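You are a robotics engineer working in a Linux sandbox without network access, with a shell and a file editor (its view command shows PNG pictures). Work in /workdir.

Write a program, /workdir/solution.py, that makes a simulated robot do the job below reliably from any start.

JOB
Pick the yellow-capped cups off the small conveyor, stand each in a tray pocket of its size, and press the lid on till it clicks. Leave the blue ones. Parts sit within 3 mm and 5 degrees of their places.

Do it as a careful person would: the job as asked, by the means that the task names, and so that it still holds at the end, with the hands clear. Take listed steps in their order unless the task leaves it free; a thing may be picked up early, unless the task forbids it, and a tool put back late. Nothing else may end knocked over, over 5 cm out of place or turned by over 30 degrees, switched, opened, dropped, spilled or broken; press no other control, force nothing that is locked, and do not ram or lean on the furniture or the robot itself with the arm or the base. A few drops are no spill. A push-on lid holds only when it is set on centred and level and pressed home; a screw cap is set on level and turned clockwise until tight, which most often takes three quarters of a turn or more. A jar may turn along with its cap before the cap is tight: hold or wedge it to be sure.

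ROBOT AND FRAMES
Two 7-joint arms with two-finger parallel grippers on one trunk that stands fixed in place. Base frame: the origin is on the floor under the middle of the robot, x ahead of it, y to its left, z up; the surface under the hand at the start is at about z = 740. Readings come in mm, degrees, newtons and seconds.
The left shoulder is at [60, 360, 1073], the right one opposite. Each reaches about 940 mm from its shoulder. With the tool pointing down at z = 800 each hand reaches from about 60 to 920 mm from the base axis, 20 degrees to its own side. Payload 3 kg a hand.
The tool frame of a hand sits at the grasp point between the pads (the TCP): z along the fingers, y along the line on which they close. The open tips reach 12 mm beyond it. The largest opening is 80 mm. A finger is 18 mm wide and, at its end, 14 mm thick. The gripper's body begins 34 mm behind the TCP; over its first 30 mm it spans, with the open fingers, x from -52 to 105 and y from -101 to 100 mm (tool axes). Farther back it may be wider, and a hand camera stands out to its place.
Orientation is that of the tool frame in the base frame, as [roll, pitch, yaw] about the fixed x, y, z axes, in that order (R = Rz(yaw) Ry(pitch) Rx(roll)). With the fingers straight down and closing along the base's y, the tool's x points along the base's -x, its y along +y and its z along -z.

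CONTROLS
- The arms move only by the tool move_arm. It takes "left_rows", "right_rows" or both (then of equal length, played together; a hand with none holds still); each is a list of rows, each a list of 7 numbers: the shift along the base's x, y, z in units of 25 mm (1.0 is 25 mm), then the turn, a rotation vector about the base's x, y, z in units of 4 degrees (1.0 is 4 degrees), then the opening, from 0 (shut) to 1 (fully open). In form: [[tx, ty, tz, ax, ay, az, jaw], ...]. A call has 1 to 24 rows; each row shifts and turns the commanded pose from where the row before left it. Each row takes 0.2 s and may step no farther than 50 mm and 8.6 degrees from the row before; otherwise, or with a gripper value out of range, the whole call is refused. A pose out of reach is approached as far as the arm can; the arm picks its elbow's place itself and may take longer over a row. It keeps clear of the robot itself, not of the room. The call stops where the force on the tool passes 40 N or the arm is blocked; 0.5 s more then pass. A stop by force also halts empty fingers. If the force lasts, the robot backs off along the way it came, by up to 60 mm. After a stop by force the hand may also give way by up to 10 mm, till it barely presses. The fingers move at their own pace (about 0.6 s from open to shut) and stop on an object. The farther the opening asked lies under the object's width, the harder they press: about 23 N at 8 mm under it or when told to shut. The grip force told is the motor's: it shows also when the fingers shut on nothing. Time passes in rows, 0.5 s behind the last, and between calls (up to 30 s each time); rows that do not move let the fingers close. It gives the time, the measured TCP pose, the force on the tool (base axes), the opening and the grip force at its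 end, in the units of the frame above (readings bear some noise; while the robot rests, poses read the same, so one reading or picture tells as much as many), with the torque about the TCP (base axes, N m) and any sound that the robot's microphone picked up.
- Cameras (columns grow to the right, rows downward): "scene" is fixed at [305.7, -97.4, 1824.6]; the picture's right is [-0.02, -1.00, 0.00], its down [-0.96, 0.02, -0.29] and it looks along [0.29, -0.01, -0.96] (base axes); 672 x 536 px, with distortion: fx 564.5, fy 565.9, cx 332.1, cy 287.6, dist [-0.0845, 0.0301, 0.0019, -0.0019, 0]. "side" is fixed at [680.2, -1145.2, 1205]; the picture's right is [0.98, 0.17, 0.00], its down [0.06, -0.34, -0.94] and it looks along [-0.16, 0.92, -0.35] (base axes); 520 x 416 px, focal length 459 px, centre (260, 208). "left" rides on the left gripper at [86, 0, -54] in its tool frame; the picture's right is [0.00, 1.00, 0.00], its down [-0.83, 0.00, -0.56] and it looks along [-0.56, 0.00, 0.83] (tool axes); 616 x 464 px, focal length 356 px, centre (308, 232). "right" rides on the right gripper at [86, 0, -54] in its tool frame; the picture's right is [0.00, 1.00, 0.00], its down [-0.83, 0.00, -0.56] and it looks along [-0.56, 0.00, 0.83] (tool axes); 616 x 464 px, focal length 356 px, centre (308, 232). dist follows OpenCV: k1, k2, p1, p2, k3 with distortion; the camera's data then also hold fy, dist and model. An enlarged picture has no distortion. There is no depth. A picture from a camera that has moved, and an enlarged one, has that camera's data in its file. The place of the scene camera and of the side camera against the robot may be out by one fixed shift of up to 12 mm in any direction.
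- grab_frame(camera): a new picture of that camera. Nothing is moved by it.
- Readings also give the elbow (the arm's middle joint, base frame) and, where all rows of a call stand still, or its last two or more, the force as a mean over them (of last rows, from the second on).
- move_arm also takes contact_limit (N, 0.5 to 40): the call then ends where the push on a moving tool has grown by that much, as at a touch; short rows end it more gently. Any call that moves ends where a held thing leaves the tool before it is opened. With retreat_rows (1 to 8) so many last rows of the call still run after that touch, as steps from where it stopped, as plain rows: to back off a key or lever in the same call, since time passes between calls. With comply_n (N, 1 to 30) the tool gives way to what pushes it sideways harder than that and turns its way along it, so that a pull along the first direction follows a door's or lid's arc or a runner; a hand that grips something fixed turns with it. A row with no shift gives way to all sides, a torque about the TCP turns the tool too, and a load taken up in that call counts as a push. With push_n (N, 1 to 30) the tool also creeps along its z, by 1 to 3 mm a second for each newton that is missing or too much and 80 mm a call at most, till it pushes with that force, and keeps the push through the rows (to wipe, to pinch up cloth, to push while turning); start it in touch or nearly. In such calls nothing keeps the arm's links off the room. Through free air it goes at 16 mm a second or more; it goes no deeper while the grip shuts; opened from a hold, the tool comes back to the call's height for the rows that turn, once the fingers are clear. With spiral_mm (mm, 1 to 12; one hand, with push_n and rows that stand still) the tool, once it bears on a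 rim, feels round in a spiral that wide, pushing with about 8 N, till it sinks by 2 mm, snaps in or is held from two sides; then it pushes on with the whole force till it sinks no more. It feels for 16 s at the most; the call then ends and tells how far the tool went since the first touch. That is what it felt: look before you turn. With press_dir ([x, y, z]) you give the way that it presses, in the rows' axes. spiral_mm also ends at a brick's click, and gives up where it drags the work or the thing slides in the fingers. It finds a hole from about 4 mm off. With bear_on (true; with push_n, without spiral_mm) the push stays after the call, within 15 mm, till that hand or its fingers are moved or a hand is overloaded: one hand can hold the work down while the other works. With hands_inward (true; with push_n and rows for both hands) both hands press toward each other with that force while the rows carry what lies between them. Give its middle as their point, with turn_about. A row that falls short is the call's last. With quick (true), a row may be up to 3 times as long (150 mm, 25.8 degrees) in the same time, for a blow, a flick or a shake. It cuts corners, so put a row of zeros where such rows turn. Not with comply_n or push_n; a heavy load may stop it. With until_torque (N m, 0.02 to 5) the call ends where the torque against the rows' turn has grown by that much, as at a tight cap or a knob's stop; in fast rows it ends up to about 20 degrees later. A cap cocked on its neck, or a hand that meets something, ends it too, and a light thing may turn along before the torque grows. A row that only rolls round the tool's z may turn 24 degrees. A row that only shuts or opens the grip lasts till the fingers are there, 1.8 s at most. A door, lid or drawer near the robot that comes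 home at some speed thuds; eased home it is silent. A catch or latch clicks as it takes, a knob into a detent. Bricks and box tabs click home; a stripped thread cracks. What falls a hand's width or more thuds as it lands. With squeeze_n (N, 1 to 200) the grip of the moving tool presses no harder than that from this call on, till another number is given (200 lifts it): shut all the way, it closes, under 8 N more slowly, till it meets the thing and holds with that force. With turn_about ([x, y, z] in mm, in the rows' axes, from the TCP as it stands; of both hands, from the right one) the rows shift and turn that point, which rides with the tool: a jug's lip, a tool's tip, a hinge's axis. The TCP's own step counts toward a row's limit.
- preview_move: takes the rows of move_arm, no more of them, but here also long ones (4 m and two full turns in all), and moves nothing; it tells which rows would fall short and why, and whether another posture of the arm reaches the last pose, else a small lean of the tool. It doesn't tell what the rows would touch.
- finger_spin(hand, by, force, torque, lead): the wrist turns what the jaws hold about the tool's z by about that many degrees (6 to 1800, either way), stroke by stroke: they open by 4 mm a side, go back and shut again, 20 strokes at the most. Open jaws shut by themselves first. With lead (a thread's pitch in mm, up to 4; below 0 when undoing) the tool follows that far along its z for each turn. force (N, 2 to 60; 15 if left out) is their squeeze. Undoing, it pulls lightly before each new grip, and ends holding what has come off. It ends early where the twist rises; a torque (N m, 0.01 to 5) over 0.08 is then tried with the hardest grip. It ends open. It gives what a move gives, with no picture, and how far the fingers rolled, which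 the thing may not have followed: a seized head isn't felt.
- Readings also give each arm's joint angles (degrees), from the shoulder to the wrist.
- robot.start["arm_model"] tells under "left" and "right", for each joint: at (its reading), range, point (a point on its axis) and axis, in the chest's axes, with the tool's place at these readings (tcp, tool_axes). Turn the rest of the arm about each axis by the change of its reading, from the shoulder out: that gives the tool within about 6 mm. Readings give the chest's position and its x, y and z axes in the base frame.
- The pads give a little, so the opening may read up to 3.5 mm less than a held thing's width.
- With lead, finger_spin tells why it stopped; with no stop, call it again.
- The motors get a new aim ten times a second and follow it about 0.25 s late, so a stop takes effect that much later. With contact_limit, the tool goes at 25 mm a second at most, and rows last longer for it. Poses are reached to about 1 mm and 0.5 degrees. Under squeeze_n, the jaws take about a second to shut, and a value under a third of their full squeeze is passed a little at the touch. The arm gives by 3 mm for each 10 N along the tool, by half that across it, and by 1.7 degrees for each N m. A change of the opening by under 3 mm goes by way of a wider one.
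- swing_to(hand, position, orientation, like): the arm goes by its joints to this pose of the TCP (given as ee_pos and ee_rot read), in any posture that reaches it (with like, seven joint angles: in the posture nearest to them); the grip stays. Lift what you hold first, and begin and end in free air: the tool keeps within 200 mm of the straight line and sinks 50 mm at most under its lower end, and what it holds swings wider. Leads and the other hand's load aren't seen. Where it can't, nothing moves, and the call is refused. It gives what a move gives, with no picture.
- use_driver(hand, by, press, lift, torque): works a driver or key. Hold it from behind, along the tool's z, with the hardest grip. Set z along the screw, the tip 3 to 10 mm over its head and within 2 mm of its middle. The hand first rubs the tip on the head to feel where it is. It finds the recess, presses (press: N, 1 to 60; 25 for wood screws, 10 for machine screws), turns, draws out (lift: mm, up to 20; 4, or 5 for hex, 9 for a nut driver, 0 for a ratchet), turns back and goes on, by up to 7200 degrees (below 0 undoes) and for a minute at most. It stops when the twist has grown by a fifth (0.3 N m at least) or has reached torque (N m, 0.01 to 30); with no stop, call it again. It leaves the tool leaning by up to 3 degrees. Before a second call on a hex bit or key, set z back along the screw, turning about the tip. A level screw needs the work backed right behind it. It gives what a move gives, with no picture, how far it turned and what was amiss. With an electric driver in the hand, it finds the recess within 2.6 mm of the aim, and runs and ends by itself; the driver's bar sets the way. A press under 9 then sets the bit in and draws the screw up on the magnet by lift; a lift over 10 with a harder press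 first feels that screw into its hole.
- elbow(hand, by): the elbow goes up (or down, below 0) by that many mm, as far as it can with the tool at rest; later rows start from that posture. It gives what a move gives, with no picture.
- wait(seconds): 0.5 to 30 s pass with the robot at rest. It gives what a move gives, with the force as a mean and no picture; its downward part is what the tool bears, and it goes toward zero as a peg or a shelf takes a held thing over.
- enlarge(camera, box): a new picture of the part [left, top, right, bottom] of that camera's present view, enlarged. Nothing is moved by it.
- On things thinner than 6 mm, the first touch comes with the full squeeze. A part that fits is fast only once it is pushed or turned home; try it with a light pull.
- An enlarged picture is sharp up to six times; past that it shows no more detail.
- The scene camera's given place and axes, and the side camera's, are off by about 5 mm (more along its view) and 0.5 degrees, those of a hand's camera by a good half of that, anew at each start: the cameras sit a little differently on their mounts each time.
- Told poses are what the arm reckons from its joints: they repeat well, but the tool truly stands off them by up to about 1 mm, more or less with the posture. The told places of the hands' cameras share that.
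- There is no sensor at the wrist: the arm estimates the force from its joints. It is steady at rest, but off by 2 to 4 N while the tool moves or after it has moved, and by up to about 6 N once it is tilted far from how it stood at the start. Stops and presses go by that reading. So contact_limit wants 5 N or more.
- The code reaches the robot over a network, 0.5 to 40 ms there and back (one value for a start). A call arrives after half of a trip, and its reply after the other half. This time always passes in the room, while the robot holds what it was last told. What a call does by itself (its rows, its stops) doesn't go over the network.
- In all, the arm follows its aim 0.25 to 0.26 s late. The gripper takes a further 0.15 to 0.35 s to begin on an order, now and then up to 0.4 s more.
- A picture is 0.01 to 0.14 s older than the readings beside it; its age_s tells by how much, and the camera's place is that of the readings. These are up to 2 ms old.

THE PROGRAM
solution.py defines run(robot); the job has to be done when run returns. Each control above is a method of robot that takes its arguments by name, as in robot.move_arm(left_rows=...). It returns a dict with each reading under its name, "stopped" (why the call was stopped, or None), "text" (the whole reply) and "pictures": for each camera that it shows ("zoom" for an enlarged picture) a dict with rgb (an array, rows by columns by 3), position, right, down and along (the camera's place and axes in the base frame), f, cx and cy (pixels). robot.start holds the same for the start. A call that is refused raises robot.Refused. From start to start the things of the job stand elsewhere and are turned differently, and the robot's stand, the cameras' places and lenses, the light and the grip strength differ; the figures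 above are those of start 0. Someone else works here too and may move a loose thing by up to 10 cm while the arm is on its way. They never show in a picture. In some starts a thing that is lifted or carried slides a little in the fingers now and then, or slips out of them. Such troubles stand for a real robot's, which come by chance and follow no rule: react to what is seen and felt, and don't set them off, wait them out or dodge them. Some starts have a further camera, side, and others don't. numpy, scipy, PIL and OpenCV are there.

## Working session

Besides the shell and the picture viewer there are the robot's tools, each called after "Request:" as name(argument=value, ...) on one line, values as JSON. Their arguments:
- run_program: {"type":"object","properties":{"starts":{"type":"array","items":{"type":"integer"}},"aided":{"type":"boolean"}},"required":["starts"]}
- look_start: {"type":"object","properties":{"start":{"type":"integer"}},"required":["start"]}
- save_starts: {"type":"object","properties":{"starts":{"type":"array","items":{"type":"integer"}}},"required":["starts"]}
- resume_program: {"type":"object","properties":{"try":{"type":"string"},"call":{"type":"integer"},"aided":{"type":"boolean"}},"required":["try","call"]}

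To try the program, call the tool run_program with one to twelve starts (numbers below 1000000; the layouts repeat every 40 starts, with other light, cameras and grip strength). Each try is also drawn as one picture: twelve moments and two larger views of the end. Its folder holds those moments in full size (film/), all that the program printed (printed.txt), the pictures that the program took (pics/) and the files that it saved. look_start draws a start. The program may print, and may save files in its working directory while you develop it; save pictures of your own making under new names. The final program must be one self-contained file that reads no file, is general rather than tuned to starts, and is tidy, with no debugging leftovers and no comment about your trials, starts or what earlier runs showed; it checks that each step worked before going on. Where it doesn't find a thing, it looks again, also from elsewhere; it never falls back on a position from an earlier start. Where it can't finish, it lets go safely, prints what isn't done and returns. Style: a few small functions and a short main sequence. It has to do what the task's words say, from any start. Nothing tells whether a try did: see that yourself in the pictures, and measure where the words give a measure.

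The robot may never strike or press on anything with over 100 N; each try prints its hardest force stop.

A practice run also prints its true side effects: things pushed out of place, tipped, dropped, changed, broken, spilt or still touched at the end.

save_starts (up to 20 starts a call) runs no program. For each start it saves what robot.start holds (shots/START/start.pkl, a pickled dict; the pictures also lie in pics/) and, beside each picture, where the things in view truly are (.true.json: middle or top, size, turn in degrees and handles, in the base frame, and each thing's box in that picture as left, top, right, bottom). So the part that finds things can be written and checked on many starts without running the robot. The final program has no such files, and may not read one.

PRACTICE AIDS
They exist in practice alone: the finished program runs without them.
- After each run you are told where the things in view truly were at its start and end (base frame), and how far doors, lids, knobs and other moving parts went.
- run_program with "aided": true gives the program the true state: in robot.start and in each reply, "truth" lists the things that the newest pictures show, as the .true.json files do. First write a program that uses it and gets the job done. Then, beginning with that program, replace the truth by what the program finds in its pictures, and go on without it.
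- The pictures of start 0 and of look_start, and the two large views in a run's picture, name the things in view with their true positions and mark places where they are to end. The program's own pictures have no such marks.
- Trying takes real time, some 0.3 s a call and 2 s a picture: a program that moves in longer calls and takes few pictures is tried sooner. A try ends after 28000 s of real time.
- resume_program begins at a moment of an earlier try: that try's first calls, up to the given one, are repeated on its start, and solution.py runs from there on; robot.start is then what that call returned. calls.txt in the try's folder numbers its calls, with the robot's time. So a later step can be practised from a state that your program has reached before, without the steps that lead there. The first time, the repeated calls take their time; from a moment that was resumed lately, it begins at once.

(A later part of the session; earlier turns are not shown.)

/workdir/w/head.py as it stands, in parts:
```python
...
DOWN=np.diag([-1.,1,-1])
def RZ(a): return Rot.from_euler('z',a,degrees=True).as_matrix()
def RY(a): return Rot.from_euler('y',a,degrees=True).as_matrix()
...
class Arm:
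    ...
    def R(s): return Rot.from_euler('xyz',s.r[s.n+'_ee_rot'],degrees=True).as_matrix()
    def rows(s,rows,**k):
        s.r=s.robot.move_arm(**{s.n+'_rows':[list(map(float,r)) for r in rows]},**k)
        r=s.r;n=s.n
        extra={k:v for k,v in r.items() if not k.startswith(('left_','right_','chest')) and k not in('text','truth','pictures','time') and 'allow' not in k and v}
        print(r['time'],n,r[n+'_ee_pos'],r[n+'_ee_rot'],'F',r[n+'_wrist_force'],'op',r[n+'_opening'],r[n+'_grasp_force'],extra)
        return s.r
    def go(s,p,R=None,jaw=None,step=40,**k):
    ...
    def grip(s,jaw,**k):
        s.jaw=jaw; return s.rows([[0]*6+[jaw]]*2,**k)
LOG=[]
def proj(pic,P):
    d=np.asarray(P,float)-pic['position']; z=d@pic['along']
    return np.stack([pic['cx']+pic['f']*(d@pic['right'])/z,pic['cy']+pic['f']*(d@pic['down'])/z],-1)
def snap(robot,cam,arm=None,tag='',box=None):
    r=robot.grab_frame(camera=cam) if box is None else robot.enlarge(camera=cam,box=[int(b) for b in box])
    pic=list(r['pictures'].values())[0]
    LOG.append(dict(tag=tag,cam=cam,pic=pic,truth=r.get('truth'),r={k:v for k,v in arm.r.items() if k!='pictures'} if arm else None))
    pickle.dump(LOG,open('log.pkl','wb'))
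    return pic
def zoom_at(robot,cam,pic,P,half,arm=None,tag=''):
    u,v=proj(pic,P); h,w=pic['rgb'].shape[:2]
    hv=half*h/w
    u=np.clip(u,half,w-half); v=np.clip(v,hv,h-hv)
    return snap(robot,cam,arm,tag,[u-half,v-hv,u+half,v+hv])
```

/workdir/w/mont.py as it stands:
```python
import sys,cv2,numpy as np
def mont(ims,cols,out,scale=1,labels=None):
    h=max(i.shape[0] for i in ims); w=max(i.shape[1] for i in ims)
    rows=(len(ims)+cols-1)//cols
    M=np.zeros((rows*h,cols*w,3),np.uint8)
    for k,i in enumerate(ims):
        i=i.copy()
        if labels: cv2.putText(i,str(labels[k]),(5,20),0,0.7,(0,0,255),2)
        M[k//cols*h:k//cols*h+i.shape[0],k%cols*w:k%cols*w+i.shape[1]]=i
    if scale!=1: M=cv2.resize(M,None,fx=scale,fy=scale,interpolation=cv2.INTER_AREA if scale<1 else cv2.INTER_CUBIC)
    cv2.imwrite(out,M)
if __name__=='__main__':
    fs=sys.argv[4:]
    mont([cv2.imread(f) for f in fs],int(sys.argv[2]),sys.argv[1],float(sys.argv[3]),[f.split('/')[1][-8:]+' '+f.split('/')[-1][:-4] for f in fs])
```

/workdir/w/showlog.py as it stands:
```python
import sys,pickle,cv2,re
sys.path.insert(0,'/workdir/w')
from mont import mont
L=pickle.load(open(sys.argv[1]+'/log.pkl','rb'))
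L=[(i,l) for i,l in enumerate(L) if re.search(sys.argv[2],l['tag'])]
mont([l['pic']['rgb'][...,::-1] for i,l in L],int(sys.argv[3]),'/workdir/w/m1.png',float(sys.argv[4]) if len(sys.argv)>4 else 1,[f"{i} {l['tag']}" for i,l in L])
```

View /workdir/w/m1.png

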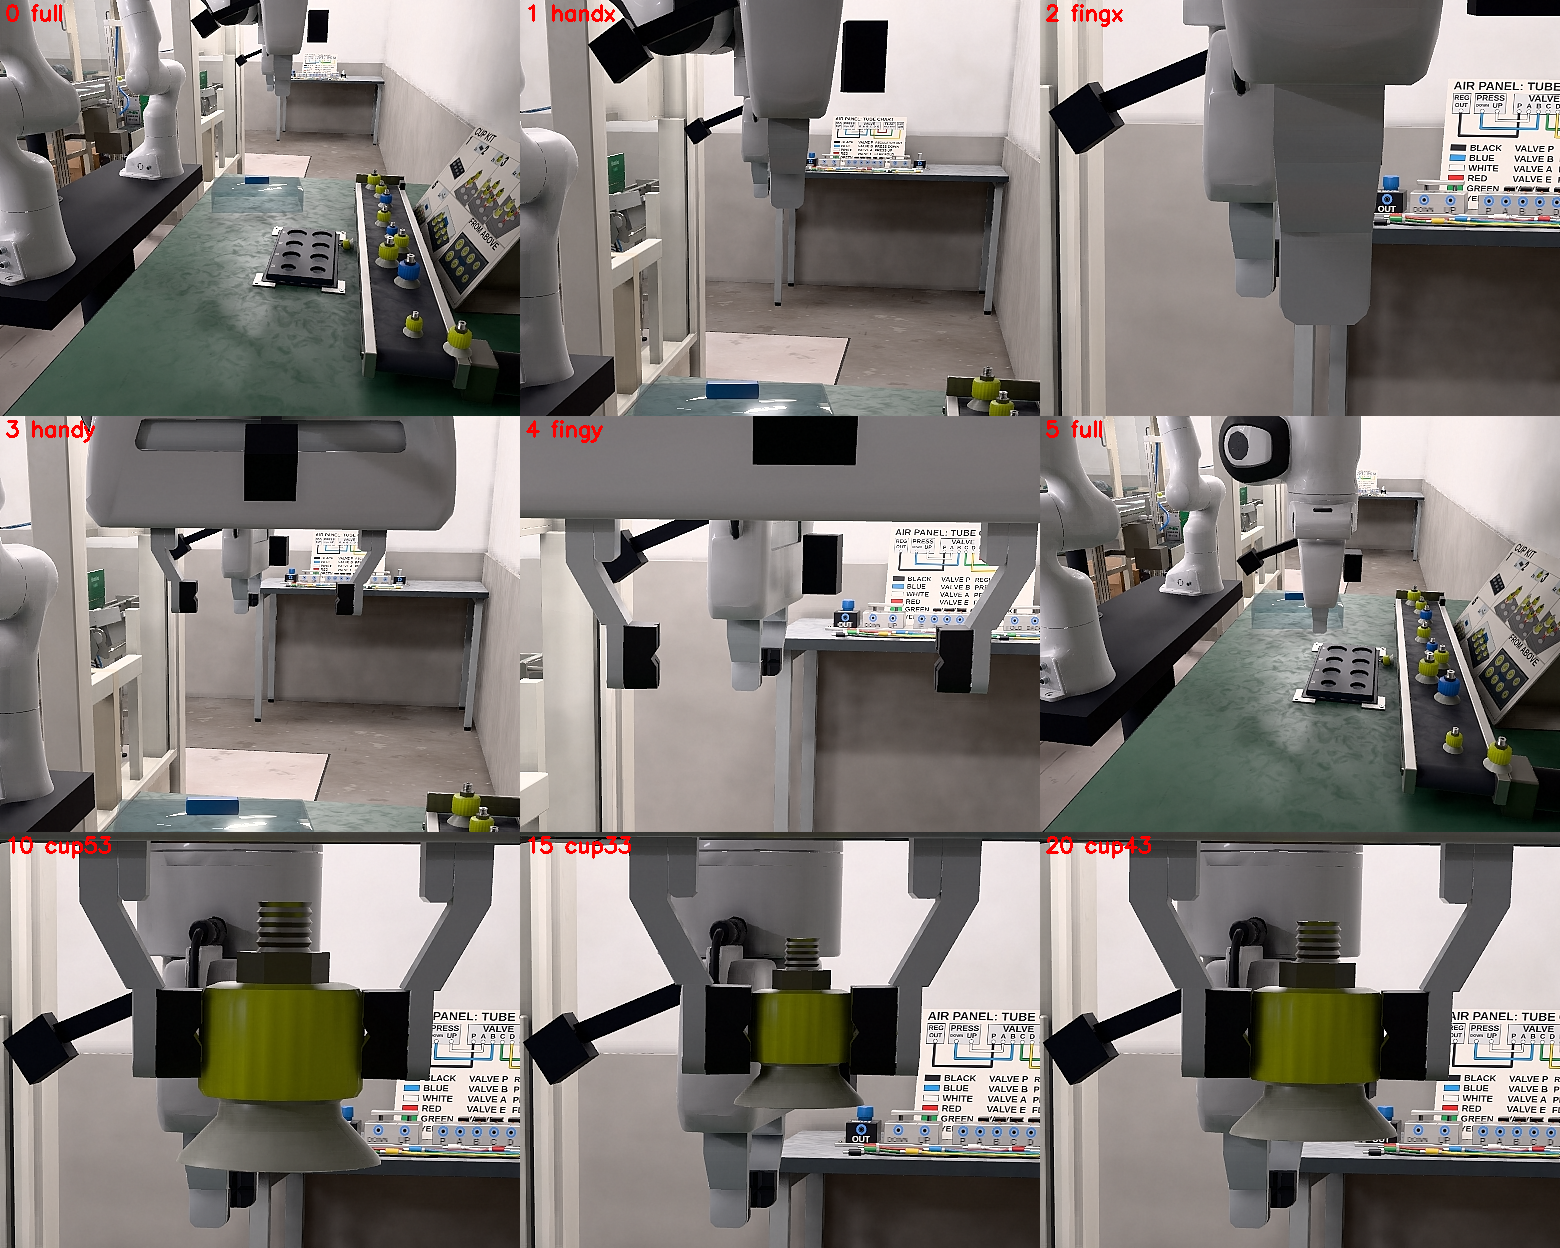

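```bash
cd /workdir; cat > w/rect.py <<'E'
import sys,pickle,cv2,numpy as np
sys.path.insert(0,'w')
from head import *
from mont import mont
def rectify(pic,O,U,V,ur,vr,s,grid=10):
    u=np.arange(ur[0]*s,ur[1]*s)/s; v=np.arange(vr[0]*s,vr[1]*s)/s
    P=np.asarray(O)+u[None,:,None]*np.asarray(U)+v[:,None,None]*np.asarray(V)
    q=proj(pic,P).astype(np.float32)-0.5
    im=cv2.remap(pic['rgb'][...,::-1].copy(),q[...,0],q[...,1],cv2.INTER_CUBIC)
    if grid:
        o=im.copy()
        for a in range(int(np.ceil(ur[0]/grid))*grid,ur[1],grid):
            x=int((a-ur[0])*s); cv2.line(o,(x,0),(x,9999),(0,0,255),1); cv2.putText(o,str(a),(x+1,im.shape[0]-4),0,0.35,(255,255,0),1);cv2.putText(im,str(a),(x+1,im.shape[0]-4),0,0.35,(255,255,0),1)
        for a in range(int(np.ceil(vr[0]/grid))*grid,vr[1],grid):
            y=int((a-vr[0])*s); cv2.line(o,(0,y),(9999,y),(0,0,255),1); cv2.putText(o,str(a),(0,y-1),0,0.35,(255,255,0),1);cv2.putText(im,str(a),(0,y-1),0,0.35,(255,255,0),1)
        im=cv2.addWeighted(o,.35,im,.65,0)
    return im
E
python3 - <<'E'
import sys; sys.path.insert(0,'w')
from rect import *
L=pickle.load(open('runs/005_start0/log.pkl','rb'))
ims=[]
for i,ax,ur,vr,s in ((10,1,(-45,45),(-45,35),7),(15,1,(-45,45),(-45,35),7),(20,1,(-45,45),(-45,35),7),(1,0,(-70,140),(-120,30),3),(3,1,(-105,105),(-120,30),3),(5,0,(-100,215),(-280,30),2)):
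    l=L[i]; p=np.array(l['r']['right_ee_pos']); R=Rot.from_euler('xyz',l['r']['right_ee_rot'],degrees=True).as_matrix()
    ims.append(rectify(l['pic'],p,R[:,ax],R[:,2],ur,vr,s,5 if s>5 else 10 if s>2 else 20))
mont(ims,3,'w/m1.png')
E
cp w/m1.png w/m2.png; python3 w/showlog.py runs/005_start0 'above|at|held' 4 0.8
```

```text
(no output)
```

View /workdir/w/m2.png

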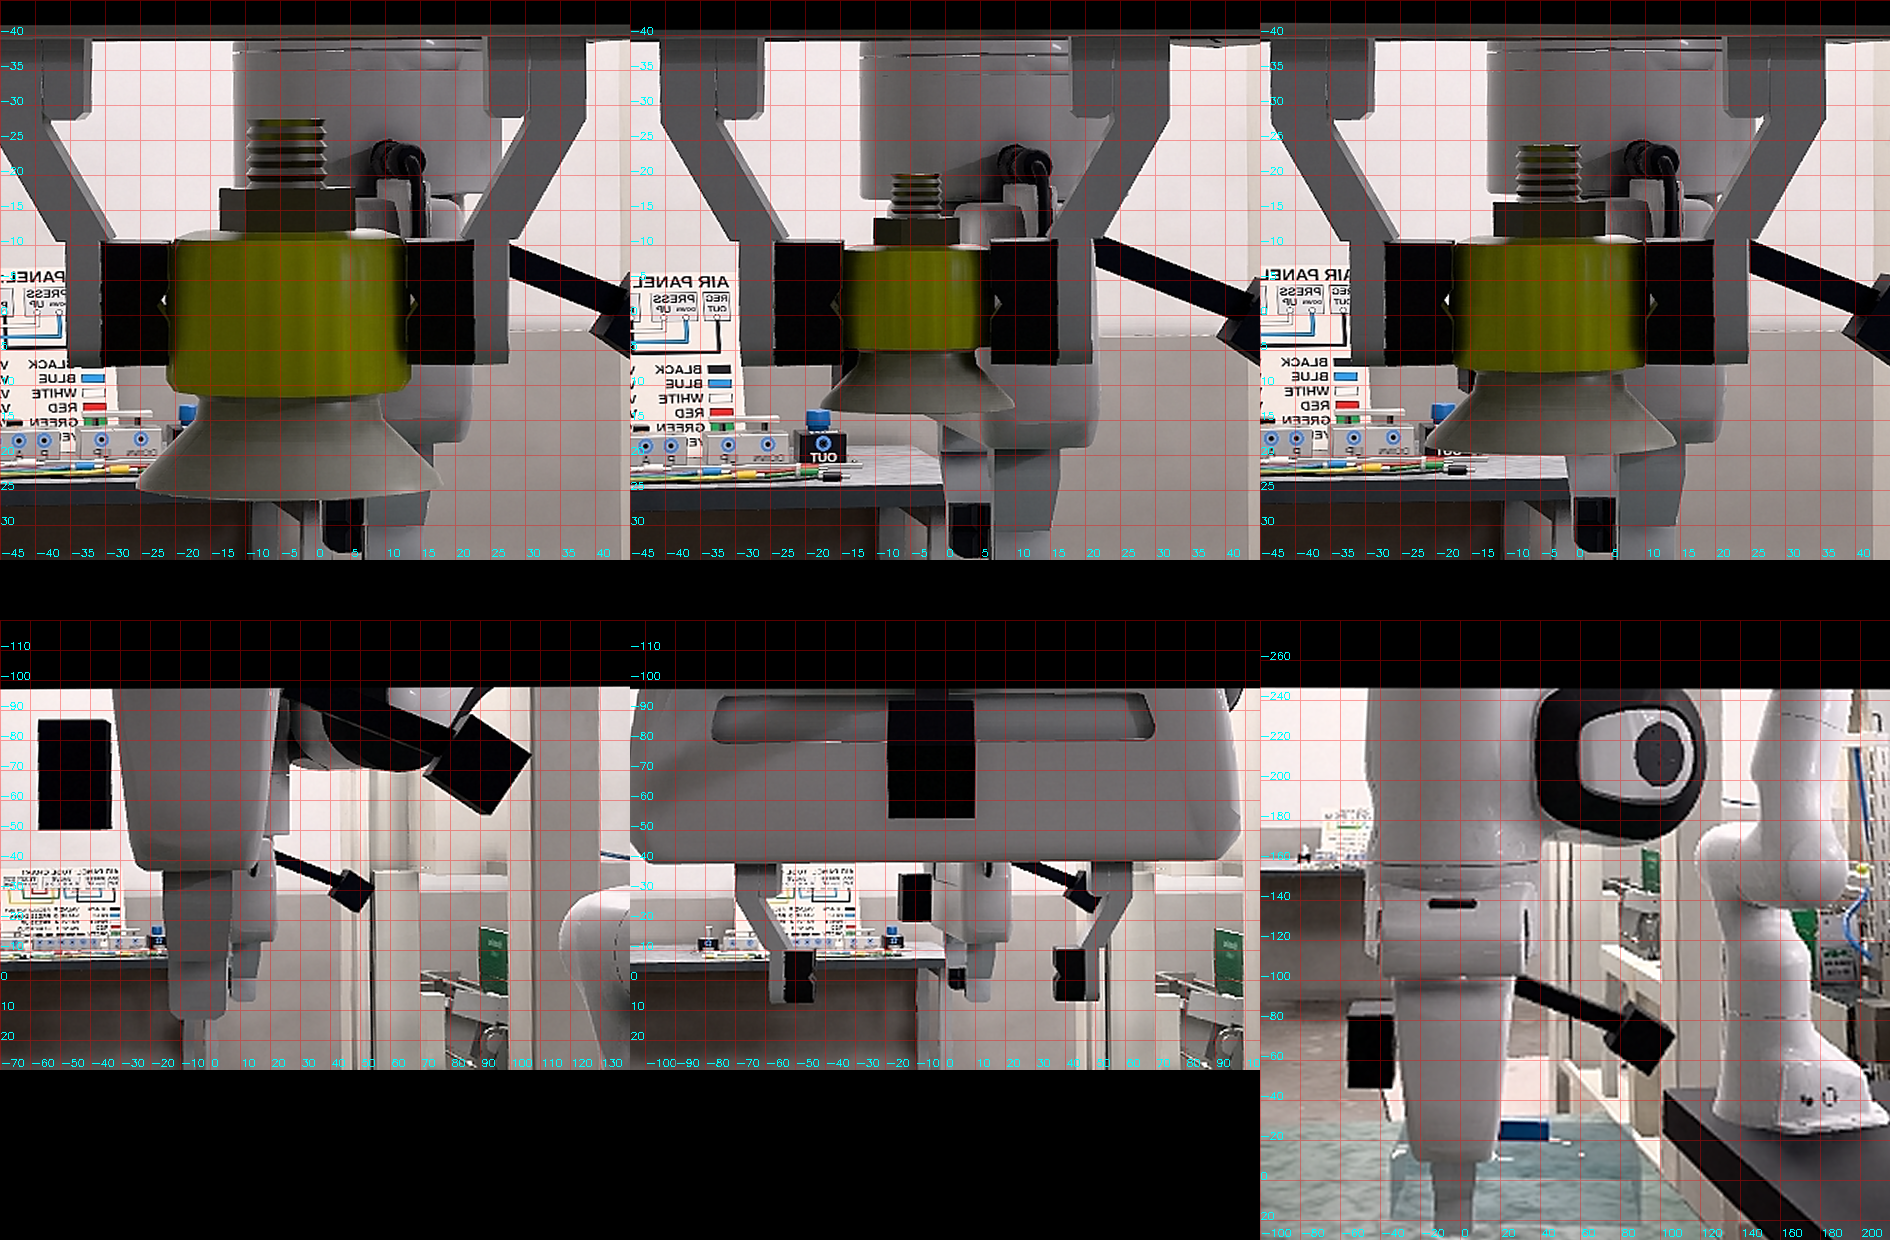

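View /workdir/w/m1.png

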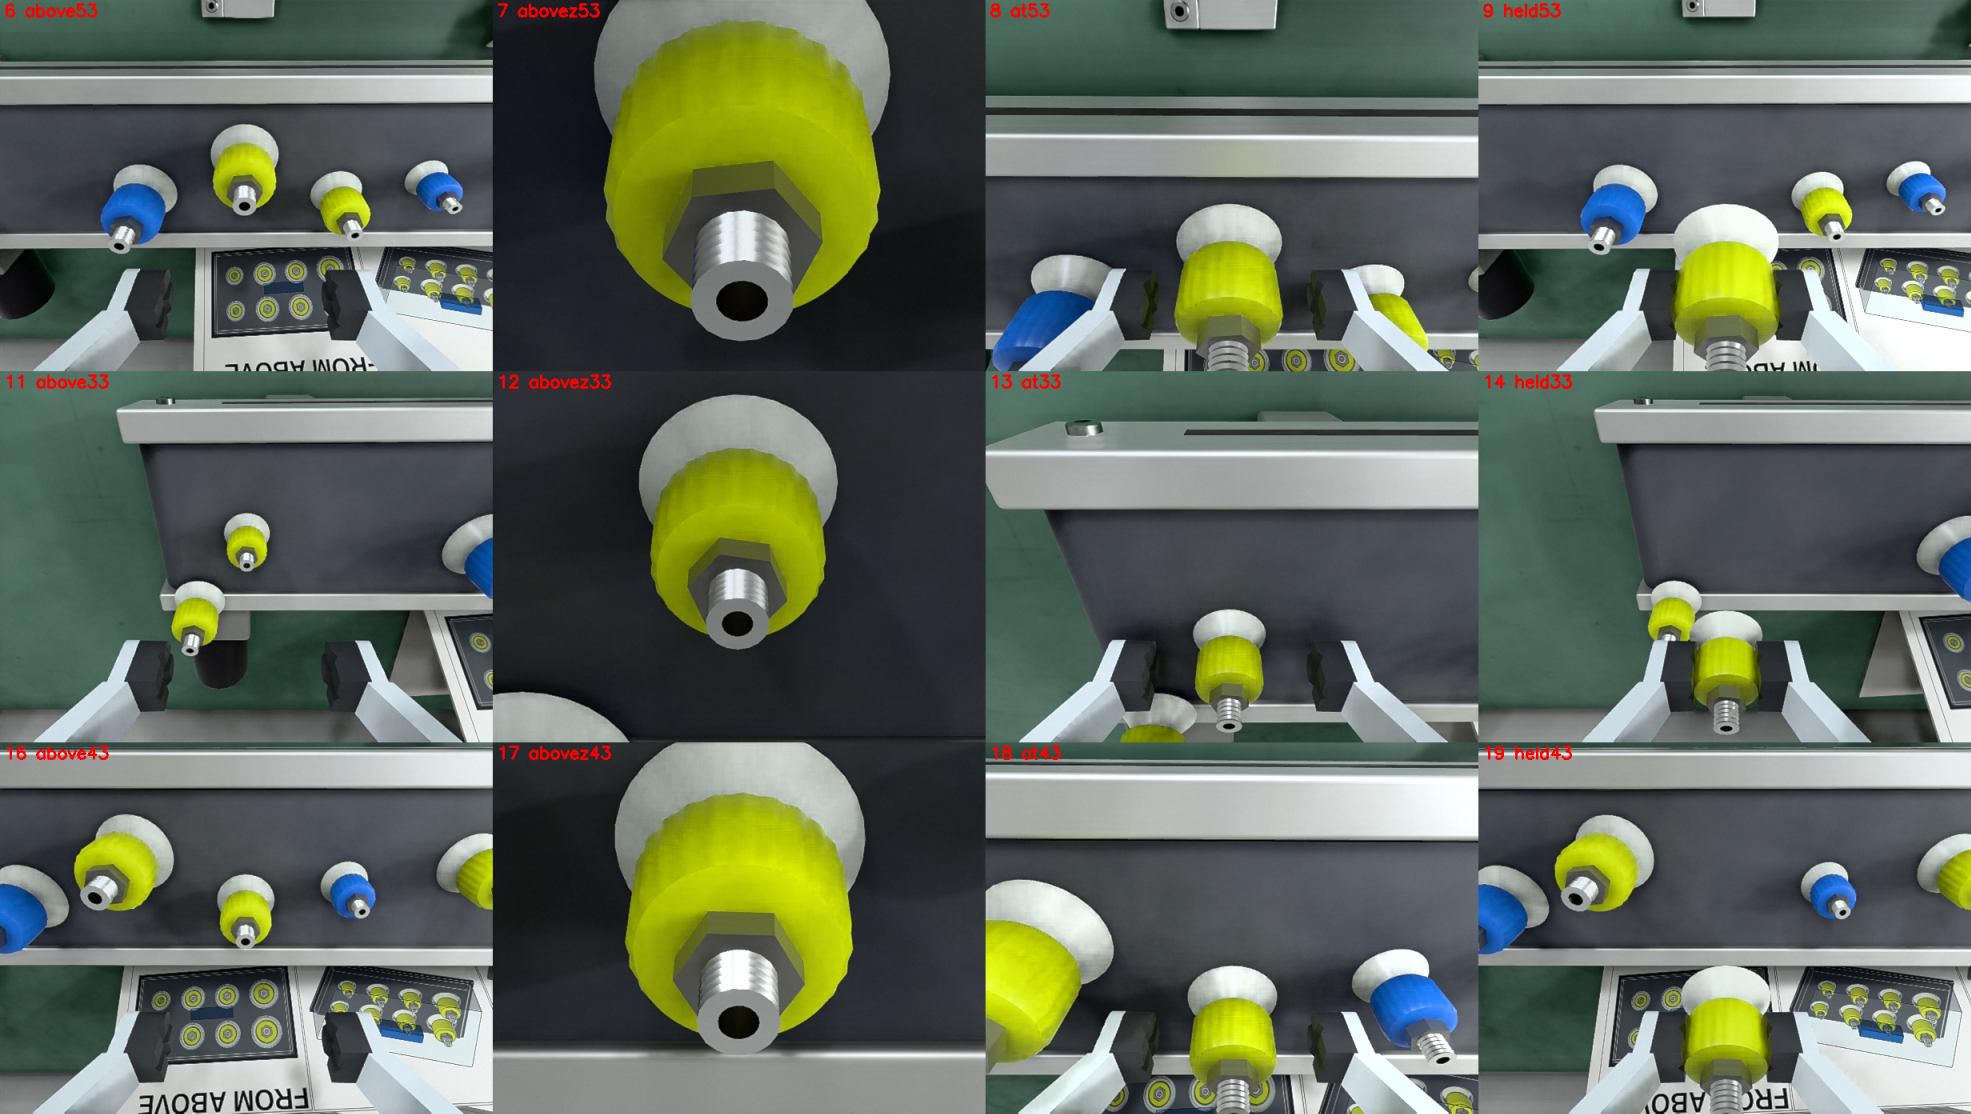

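```bash
cd /workdir; cat w/head.py > solution.py; cat >> solution.py <<'E'
def view(a,robot,T,yaw,dist,tag,lean=0):
    R=RZ(yaw)@RY(-lean)@DOWN
    al=R@np.array([-.40,0,.917])
    p=np.array(T)-al*dist-R@np.array([86,0,-54])
    a.go(p,R)
    return snap(robot,a.n,a,tag)
def run(robot):
    a=Arm(robot,'right'); b=Arm(robot,'left'); side=robot.start['pictures']['side']
    b.go([400,450,1050],DOWN)
    T=[615,-220,758]
    for yaw,d in ((0,260),(-60,260),(0,200),(90,260),(180,260),(90,330),(0,330)):
        view(a,robot,T,yaw,d,'tray%d'%yaw)
    view(a,robot,[795,-560,802],0,240,'endR')
    view(a,robot,[795,-560,802],-70,240,'endR')
    a.go([340,-600,1050],DOWN)
    view(b,robot,[795,130,802],0,220,'endL')
    view(b,robot,[795,130,802],-70,220,'endL')
    view(b,robot,[795,130,802],50,220,'endL')
    Lp=np.array([448,98,816.])
    for yaw in (12,-78): view(b,robot,Lp,yaw,260,'lid')
    g=np.array([777,129,833.])
    R=RZ(-60)@DOWN
    b.go(g+[0,0,80],R,jaw=.7); b.go(g,R,step=10,contact_limit=8); b.grip(0); b.go(g+[0,0,80],R)
    robot.wait(seconds=10)
    snap(robot,'scene',b,'scene'); print([t['centre'] for t in LOG[-1]['truth']])
    b.go(g,R,step=10,contact_limit=8); b.grip(.7); b.go(g+[0,0,120],R)
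    b.go([400,450,1050],DOWN)
    R=RZ(12)@DOWN
    a.go(Lp+[0,0,90],R,jaw=.6); snap(robot,'right',a,'lidabove')
    a.go(Lp+[0,0,3],R,step=10,contact_limit=8); snap(robot,'right',a,'lidat')
    a.grip(0); a.go(Lp+[0,0,90],R,step=15); snap(robot,'right',a,'lidheld')
    R=RZ(90)@DOWN
    a.go([615,-220,900],R,step=20); a.go([615,-220,850],R,step=10); a.go([615,-220,850],R); snap(robot,'right',a,'lidover')
    zoom_at(robot,'side',side,T,60,a,'lidside')
    a.go([615,-220,820],R,step=3,contact_limit=8); print(a.r['text'])
    zoom_at(robot,'side',side,T,60,a,'lidside'); print([t for t in LOG[-1]['truth'] if 'lid' in t['name']])
    for f in (12,20,30):
        a.rows([[0]*7]*10,push_n=f); print(a.r['text'][-300:])
        zoom_at(robot,'side',side,T,60,a,'lidside'); print([t for t in LOG[-1]['truth'] if 'lid' in t['name']])
    a.grip(.6); a.go([615,-220,900],R);  snap(robot,'right',a,'lidon')
E
```

```text
(no output)
```

Request:
run_program(starts=[0], aided=true)

```text
start 0: the program ran to its end; ended at 111 s after 63 calls; force stops 0; side effects: none; picture: runs/006_start0/film.png
truly, at the start (base frame, mm): large yellow-capped cup middle [777.0, 129.0, 828.0], turned -73.0 degrees; large yellow-capped cup middle [779.0, -340.0, 828.0], turned -53.0 degrees; medium yellow-capped cup middle [792.0, 55.0, 823.0], turned 25.0 degrees; medium yellow-capped cup middle [785.0, -144.0, 823.0], turned 65.0 degrees; medium yellow-capped cup middle [809.0, -275.0, 823.0], turned 58.0 degrees; medium yellow-capped cup middle [851.0, -591.0, 826.0], turned 78.0 degrees; small yellow-capped cup middle [705.0, -159.0, 752.0], turned -57.0 degrees; small yellow-capped cup middle [798.0, -557.0, 819.0], turned 170.0 degrees; clear lid middle [448.0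, 98.0, 783.0], turned -168.0 degrees
truly, at the end (base frame, mm): large yellow-capped cup middle [778.0, 129.0, 828.0], turned -73.0 degrees; large yellow-capped cup middle [779.0, -340.0, 828.0], turned -53.0 degrees; medium yellow-capped cup middle [792.0, 55.0, 823.0], turned 25.0 degrees; medium yellow-capped cup middle [785.0, -144.0, 823.0], turned 65.0 degrees; medium yellow-capped cup middle [809.0, -275.0, 823.0], turned 58.0 degrees; medium yellow-capped cup middle [851.0, -591.0, 826.0], turned 78.0 degrees; small yellow-capped cup middle [705.0, -159.0, 752.0], turned -57.0 degrees; small yellow-capped cup middle [798.0, -557.0, 819.0], turned 170.0 degrees; clear lid middle [616.0, -219.0, 789.0], turned -90.0 degrees; black pocket tray middle [616.0, -219.0, 749.0], turned -90.0 degrees; small blue-capped cup middle [797.0, -215.0, 819.0], turned -70.0 degrees; large blue-capped cup middle [807.0, -410.0, 828.0], turned -50.0 degrees; medium blue-capped cup middle [799.0, -20.0, 823.0], turned -90.0 degrees; cup kit leaflet middle [971.0, -173.0, 873.0], turned -84.0 degrees
.6]
right_wrist_torque: [-0.05, 0.23, 0.13]
right_opening: 17.9
right_grasp_force: 22.6
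right_joint angles: [-122.8, -36.1, 137.3, 119.9, 40.1, 38.9, -102.5]
right_elbow: [233.9, -193.0, 1293.2]
right joints allow a turn about the tool's z of: [230.0, -120.0]
chest position: [0.2, -0.1, 1072.9]
chest axes: [[1.0, 0.0, 0.0], [0.0, 1.0, 0.0001], [0.0, -0.0001, 1.0]]
stopped in row 11 (right hand): the force on the tool changed by as much as was asked; the commanded pose now lies on the row's line, as far along as the tool got
[{'name': 'clear lid', 'centre': [616.0, -219.0, 790.0], 'size': [258.0, 142.0, 86.0], 'yaw': -90.0, 'tilt': 0, 'foot_top_z': [747.0, 833.0]}]
101.7 right [616.1, -219.8, 826.2] [-179.9, 0.4, -90.2] F [-1.6, -1.8, 10.0] op 17.9 23.0 {}
sp_force: 23.0
right_joint angles: [-122.8, -36.3, 137.3, 119.7, 40.3, 39.0, -102.5]
right_elbow: [235.0, -191.8, 1291.8]
right joints allow a turn about the tool's z of: [230.0, -120.0]
chest position: [-0.0, 0.1, 1072.9]
chest axes: [[1.0, 0.0, 0.0002], [0.0, 1.0, -0.0001], [-0.0002, 0.0001, 1.0]]
[{'name': 'clear lid', 'centre': [616.0, -219.0, 790.0], 'size': [258.0, 142.0, 86.0], 'yaw': -90.0, 'tilt': 0, 'foot_top_z': [747.0, 833.0]}]
104.3 right [616.0, -220.1, 825.2] [-179.9, 0.4, -90.1] F [-3.5, -2.1, 18.3] op 17.9 23.4 {'heard': 'snap'}
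.4
right_joint angles: [-122.9, -36.4, 137.5, 119.7, 40.5, 38.8, -102.8]
right_elbow: [235.0, -192.0, 1291.1]
right joints allow a turn about the tool's z of: [230.0, -120.0]
chest position: [-0.2, 0.1, 1072.9]
chest axes: [[1.0, 0.0, 0.0005], [0.0, 1.0, -0.0001], [-0.0005, 0.0001, 1.0]]
heard: snap
[{'name': 'clear lid', 'centre': [616.0, -219.0, 789.0], 'size': [258.0, 142.0, 86.0], 'yaw': -90.0, 'tilt': 0, 'foot_top_z': [746.0, 832.0]}]
106.9 right [616.1, -220.1, 825.2] [-179.8, 0.5, -90.1] F [-6.9, -2.6, 28.0] op 17.9 22.8 {}
sp_force: 22.8
right_joint angles: [-123.0, -36.4, 137.5, 119.7, 40.6, 38.8, -102.9]
right_elbow: [236.2, -191.9, 1291.0]
right joints allow a turn about the tool's z of: [230.0, -120.0]
chest position: [-0.7, 0.1, 1073.1]
chest axes: [[1.0, 0.0, 0.0007], [0.0, 1.0, -0.0002], [-0.0007, 0.0002, 1.0]]
[{'name': 'clear lid', 'centre': [616.0, -219.0, 789.0], 'size': [258.0, 142.0, 86.0], 'yaw': -90.0, 'tilt': 0, 'foot_top_z': [746.0, 832.0]}]
109.5 right [616.5, -220.3, 825.2] [-179.9, 0.5, -90.1] F [-0.4, 0.6, -0.3] op 47.9 0.1 {}
-> [ 615 -220  900] 110.5 right [613.8, -218.9, 888.4] [179.9, -0.4, -90.1] F [0.0, 0.0, -0.6] op 47.9 0.1 {}
```

```bash
cd /workdir; grep -E '^(->|[0-9]|\[)' runs/006_start0/printed.txt | cut -c1-330 | head -40; python3 w/showlog.py runs/006_start0 'end|lid' 4 0.8
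```

```text
-> [ 400  450 1050] 2.7 left [400.8, 450.1, 1050.0] [180.0, 0.0, 179.9] F [0.1, -3.1, -0.4] op 80.0 0.0 {}
-> [ 597.  -220.   942.4] 6.8 right [597.0, -219.8, 943.5] [180.0, 0.1, 180.0] F [0.0, 1.5, 0.2] op 80.0 0.1 {}
-> [ 606.  -204.4  942.4] 8.9 right [606.0, -204.9, 942.2] [-179.9, -0.1, 119.9] F [-1.8, 2.7, 0.7] op 80.0 0.0 {}
-> [ 621.  -220.   887.4] 11.1 right [622.0, -220.2, 887.4] [179.8, -0.1, -179.8] F [-1.9, 0.8, -2.2] op 80.0 0.0 {}
-> [ 615.  -238.   942.4] 14.8 right [614.3, -237.1, 941.7] [-179.8, -0.1, -90.3] F [-0.1, 1.0, -0.9] op 80.0 0.1 {}
-> [ 633.  -220.   942.4] 17.8 right [634.2, -220.3, 943.4] [179.6, 0.2, 0.1] F [-0.2, -0.3, -1.3] op 80.0 0.0 {}
-> [ 615.  -266.  1006.6] 20.8 right [615.1, -266.2, 1006.8] [-179.8, 0.0, -90.0] F [-0.9, -0.3, -0.1] op 80.0 0.1 {}
-> [ 569.  -220.  1006.6] 23.7 right [569.1, -220.3, 1007.2] [-179.9, 0.1, 179.9] F [-0.7, -1.1, 0.0] op 80.0 0.1 {}
-> [ 785.  -560.   968.1] 26.5 right [785.3, -560.5, 967.4] [179.9, 0.0, -179.7] F [0.9, 0.3, 0.7] op 80.0 0.0 {}
-> [ 791.6 -550.6  968.1] 28.9 right [791.0, -550.4, 968.8] [-179.9, 0.0, 109.7] F [-0.2, -0.1, 0.2] op 80.0 0.1 {}
-> [ 340 -600 1050] 32.0 right [339.4, -599.6, 1049.6] [179.9, -0.1, -179.6] F [1.2, -1.2, -0.9] op 80.0 0.2 {}
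-> [793.  130.  949.7] 35.9 left [792.8, 131.2, 950.8] [180.0, 0.0, 179.9] F [-0.8, -0.2, -0.4] op 80.0 0.0 {}
-> [794.3 131.9 949.7] 38.2 left [794.0, 132.1, 950.0] [179.8, -0.2, 110.1] F [0.1, -2.5, -1.8] op 80.0 0.0 {}
-> [793.7 128.5 949.7] 42.6 left [795.1, 128.2, 949.7] [-179.8, 0.0, -130.2] F [0.2, -3.5, -0.3] op 80.0 0.1 {}
-> [ 430.4   94.3 1000.4] 45.3 left [428.8, 94.8, 1000.3] [180.0, 0.2, -167.9] F [0.3, -0.4, -1.1] op 80.0 0.0 {}
-> [ 444.3  115.6 1000.4] 48.3 left [445.2, 115.1, 1000.2] [179.8, 0.1, 101.9] F [-0.9, -1.4, -1.2] op 80.0 0.0 {}
-> [777. 129. 913.] 50.6 left [777.0, 129.2, 913.2] [-179.6, -0.4, 120.2] F [0.0, 0.1, 0.4] op 56.0 0.1 {}
-> [777. 129. 833.] 54.5 left [777.1, 127.5, 844.0] [179.7, -0.1, 120.2] F [-1.2, -1.6, 0.0] op 56.0 0.0 {'stopped': "stopped in row 9 (left hand): the force on the tool changed by as much as was asked; the commanded pose now lies on the row's line, as far along as the tool got", 'stopped in row 9 (left hand)': "the force on the
56.3 left [777.4, 129.0, 843.7] [180.0, 0.3, 120.1] F [-1.1, -2.6, -0.5] op 33.4 23.1 {}
-> [777. 129. 913.] 57.2 left [776.8, 128.6, 913.2] [180.0, -0.2, 120.1] F [-0.2, -0.5, 0.3] op 33.4 23.1 {}
[[777.0, 129.0, 898.0], [779.0, -340.0, 828.0], [792.0, 55.0, 823.0], [785.0, -144.0, 823.0], [809.0, -275.0, 823.0], [851.0, -591.0, 826.0], [705.0, -159.0, 752.0], [798.0, -557.0, 819.0], [448.0, 98.0, 783.0], [799.0, -20.0, 823.0], [797.0, -215.0, 819.0], [971.0, -173.0, 873.0], [615.0, -220.0, 749.0]]
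-> [777. 129. 833.] 71.5 left [777.5, 128.9, 843.9] [180.0, -0.1, 120.1] F [1.1, -1.5, 0.5] op 33.4 23.1 {'stopped': "stopped in row 9 (left hand): the force on the tool changed by as much as was asked; the commanded pose now lies on the row's line, as far along as the tool got", 'stopped in row 9 (left hand)': "the force on the
72.8 left [776.5, 126.4, 843.9] [180.0, -0.1, 119.9] F [-0.5, -3.4, -0.5] op 55.7 0.1 {}
-> [777. 129. 953.] 74.0 left [777.1, 131.3, 952.4] [179.7, 0.1, 119.9] F [-2.3, -1.9, 0.8] op 56.4 0.0 {}
-> [ 400  450 1050] 77.8 left [401.7, 449.9, 1050.8] [-179.7, 0.1, 180.0] F [1.8, 0.4, 1.0] op 56.4 0.1 {}
-> [448.  98. 906.] 82.5 right [448.4, 98.4, 905.0] [179.9, -0.3, -168.1] F [-0.6, 0.1, 0.0] op 48.1 0.0 {}
-> [448.  98. 819.] 86.5 right [448.0, 97.7, 818.9] [180.0, 0.2, -168.1] F [0.0, -1.7, 0.4] op 48.1 0.0 {}
87.9 right [448.0, 97.7, 818.9] [180.0, 0.2, -168.1] F [0.1, -0.1, 0.6] op 17.9 23.1 {}
-> [448.  98. 906.] 89.6 right [448.3, 97.6, 906.2] [180.0, 0.2, -168.1] F [0.5, -0.7, -4.5] op 17.9 23.0 {}
-> [ 615 -220  900] 93.8 right [615.3, -218.5, 900.4] [179.9, -0.1, -90.2] F [-0.1, 2.0, -2.5] op 17.9 23.3 {}
-> [ 615 -220  850] 95.5 right [615.6, -219.6, 850.3] [-180.0, -0.1, -89.7] F [0.6, 1.7, -2.5] op 17.9 23.3 {}
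-> [ 615 -220  850] 96.2 right [615.4, -221.0, 850.0] [-180.0, -0.1, -89.7] F [0.2, 0.3, -2.8] op 17.9 22.7 {}
-> [ 615 -220  820] 99.2 right [615.8, -220.5, 826.5] [-179.9, 0.4, -90.1] F [1.3, 0.6, -1.6] op 17.9 22.6 {'stopped': "stopped in row 11 (right hand): the force on the tool changed by as much as was asked; the commanded pose now lies on the row's line, as far along as the tool got", 'stopped in row 11 (right hand)': "the force 
[{'name': 'clear lid', 'centre': [616.0, -219.0, 790.0], 'size': [258.0, 142.0, 86.0], 'yaw': -90.0, 'tilt': 0, 'foot_top_z': [747.0, 833.0]}]
101.7 right [616.1, -219.8, 826.2] [-179.9, 0.4, -90.2] F [-1.6, -1.8, 10.0] op 17.9 23.0 {}
[{'name': 'clear lid', 'centre': [616.0, -219.0, 790.0], 'size': [258.0, 142.0, 86.0], 'yaw': -90.0, 'tilt': 0, 'foot_top_z': [747.0, 833.0]}]
104.3 right [616.0, -220.1, 825.2] [-179.9, 0.4, -90.1] F [-3.5, -2.1, 18.3] op 17.9 23.4 {'heard': 'snap'}
[{'name': 'clear lid', 'centre': [616.0, -219.0, 789.0], 'size': [258.0, 142.0, 86.0], 'yaw': -90.0, 'tilt': 0, 'foot_top_z': [746.0, 832.0]}]
106.9 right [616.1, -220.1, 825.2] [-179.8, 0.5, -90.1] F [-6.9, -2.6, 28.0] op 17.9 22.8 {}
[{'name': 'clear lid', 'centre': [616.0, -219.0, 789.0], 'size': [258.0, 142.0, 86.0], 'yaw': -90.0, 'tilt': 0, 'foot_top_z': [746.0, 832.0]}]
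```

View /workdir/w/m1.png

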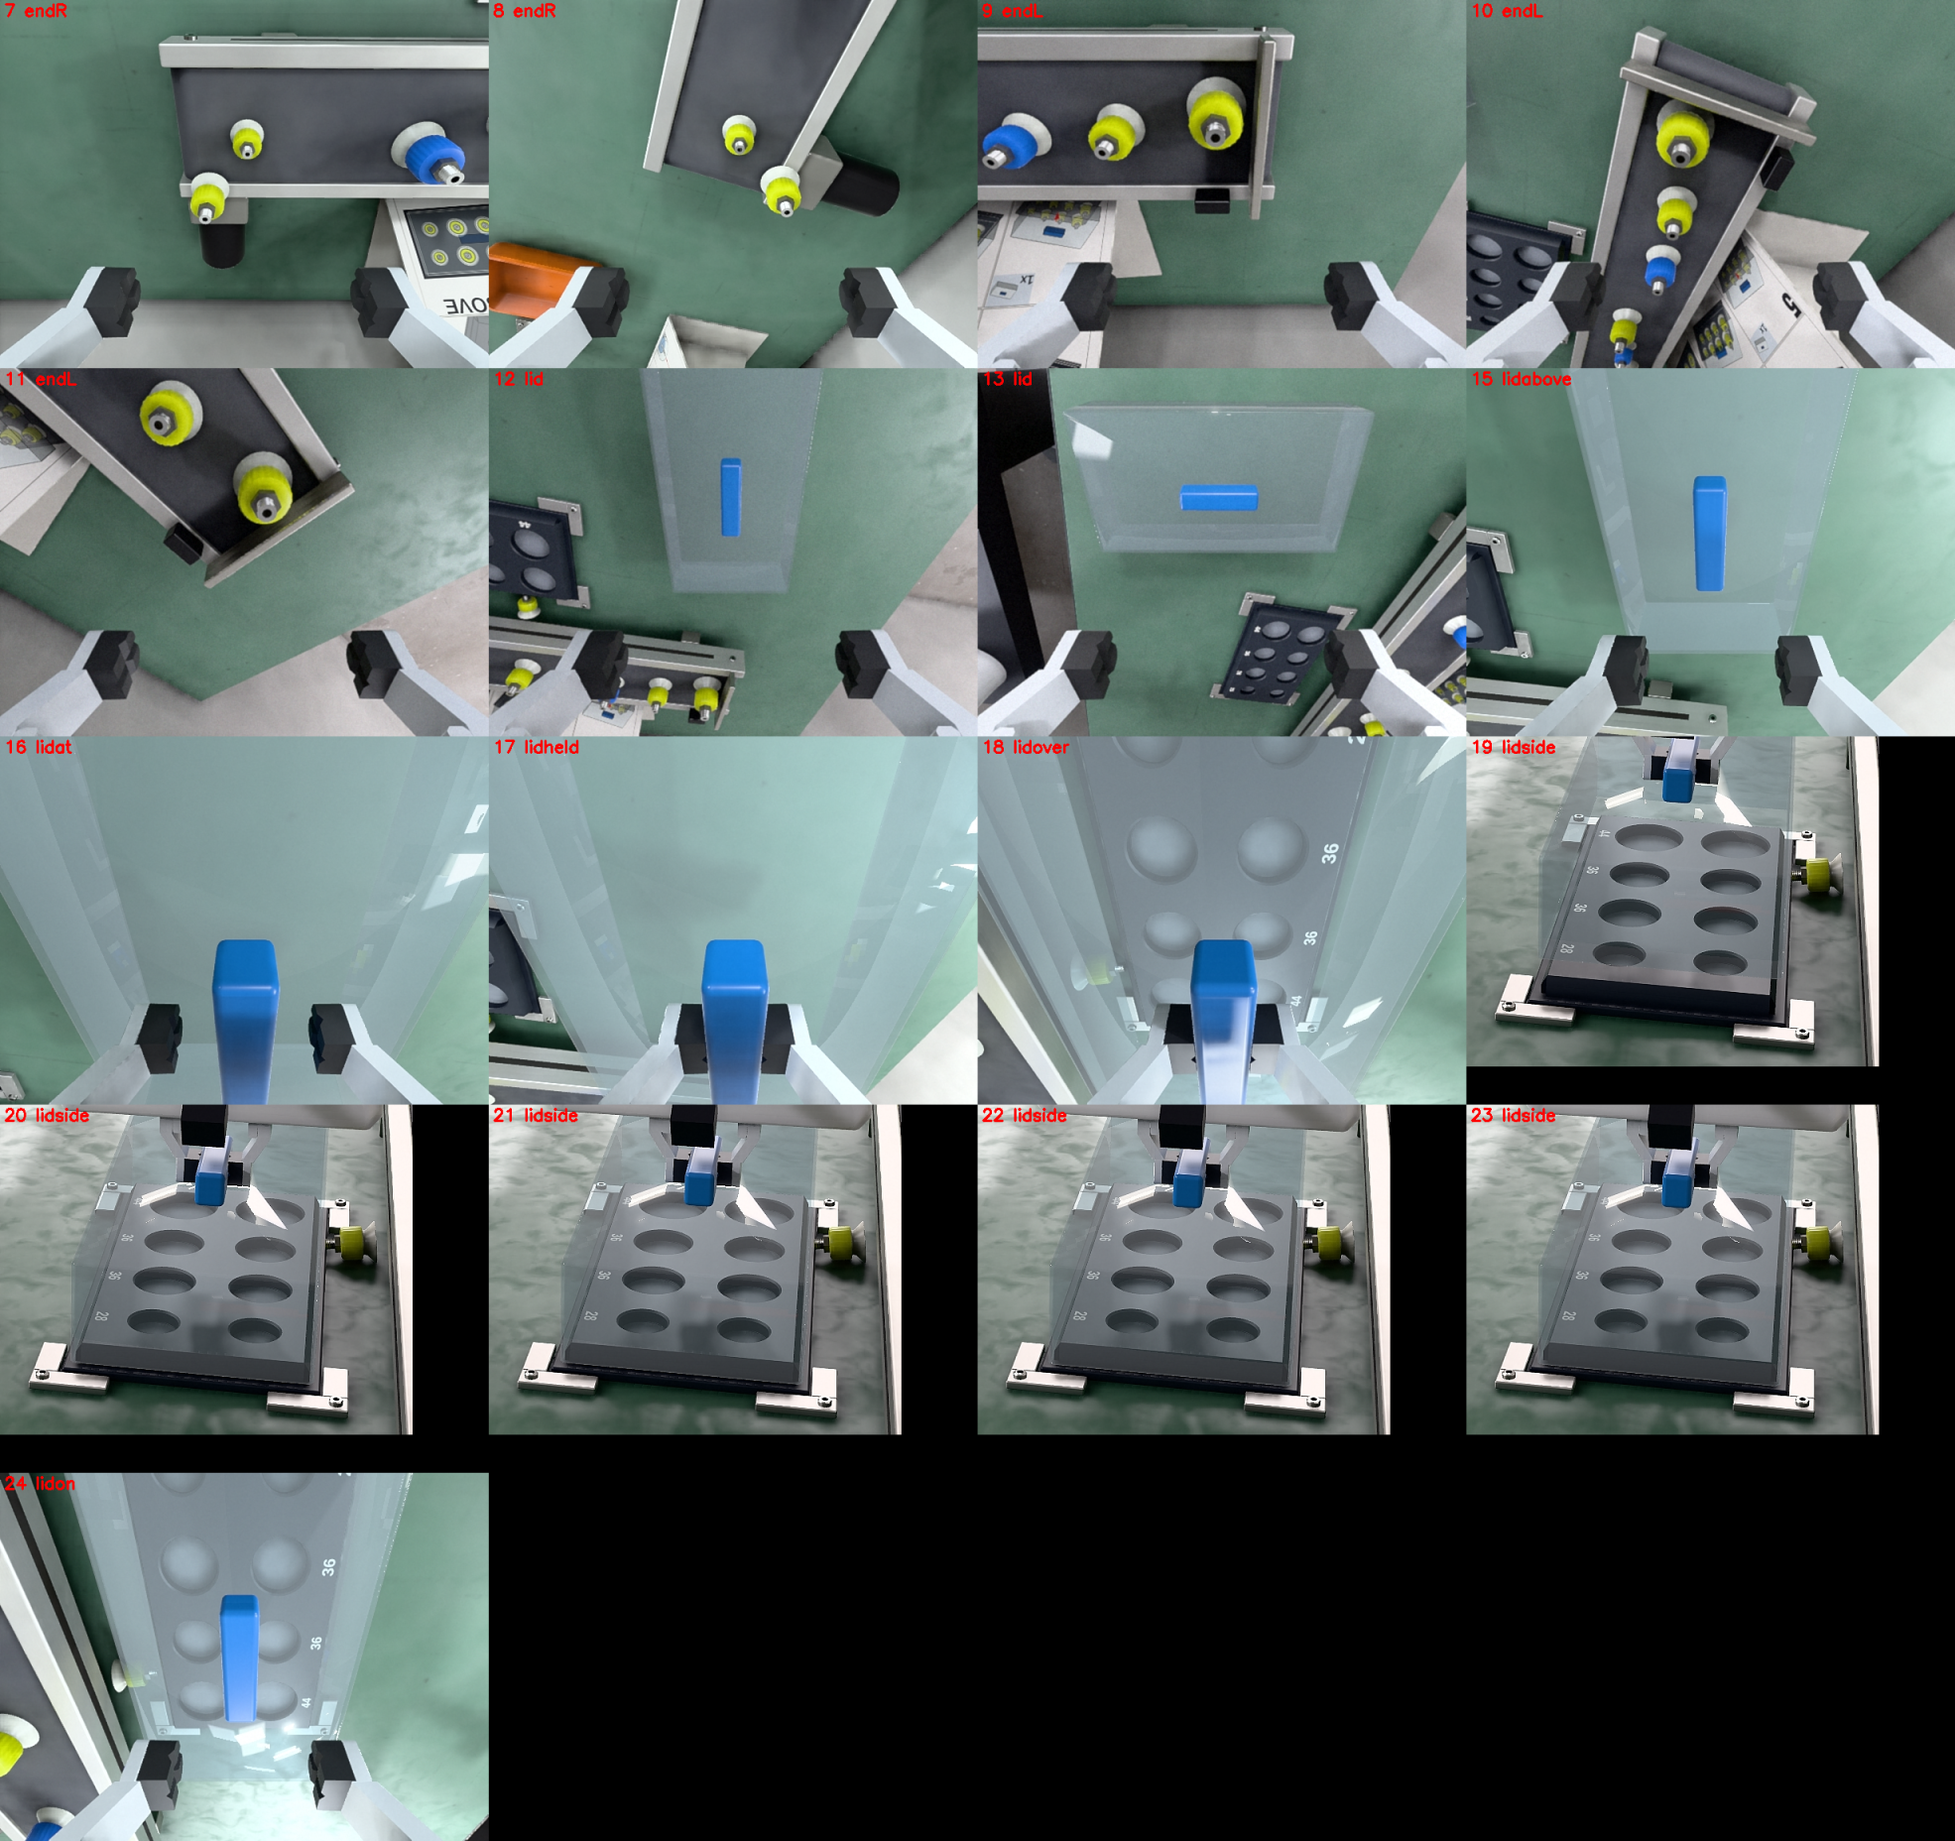

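```bash
cd /workdir; python3 - <<'E'
import sys; sys.path.insert(0,'w')
from rect import *
L=pickle.load(open('runs/006_start0/log.pkl','rb'))
ims=[]
for i in (0,2,3,4):
    im=rectify(L[i]['pic'],[615,-220,758],[0,-1,0],[-1,0,0],(-160,160),(-100,100),3,10)
    ims.append((255*(im/255.)**0.7).astype(np.uint8))
mont(ims,2,'w/m1.png')
ims=[]
for i,O in ((7,[795,-560,805]),(8,[795,-560,805]),(9,[795,130,805]),(9,[795,130,835]),(10,[795,130,835]),(11,[795,130,835])):
    im=rectify(L[i]['pic'],O,[0,-1,0],[-1,0,0],(-100,100),(-170,90),3,10)
    ims.append((255*(im/255.)**0.7).astype(np.uint8))
mont(ims,3,'w/m2.png')
E
```

```text
(no output)
```

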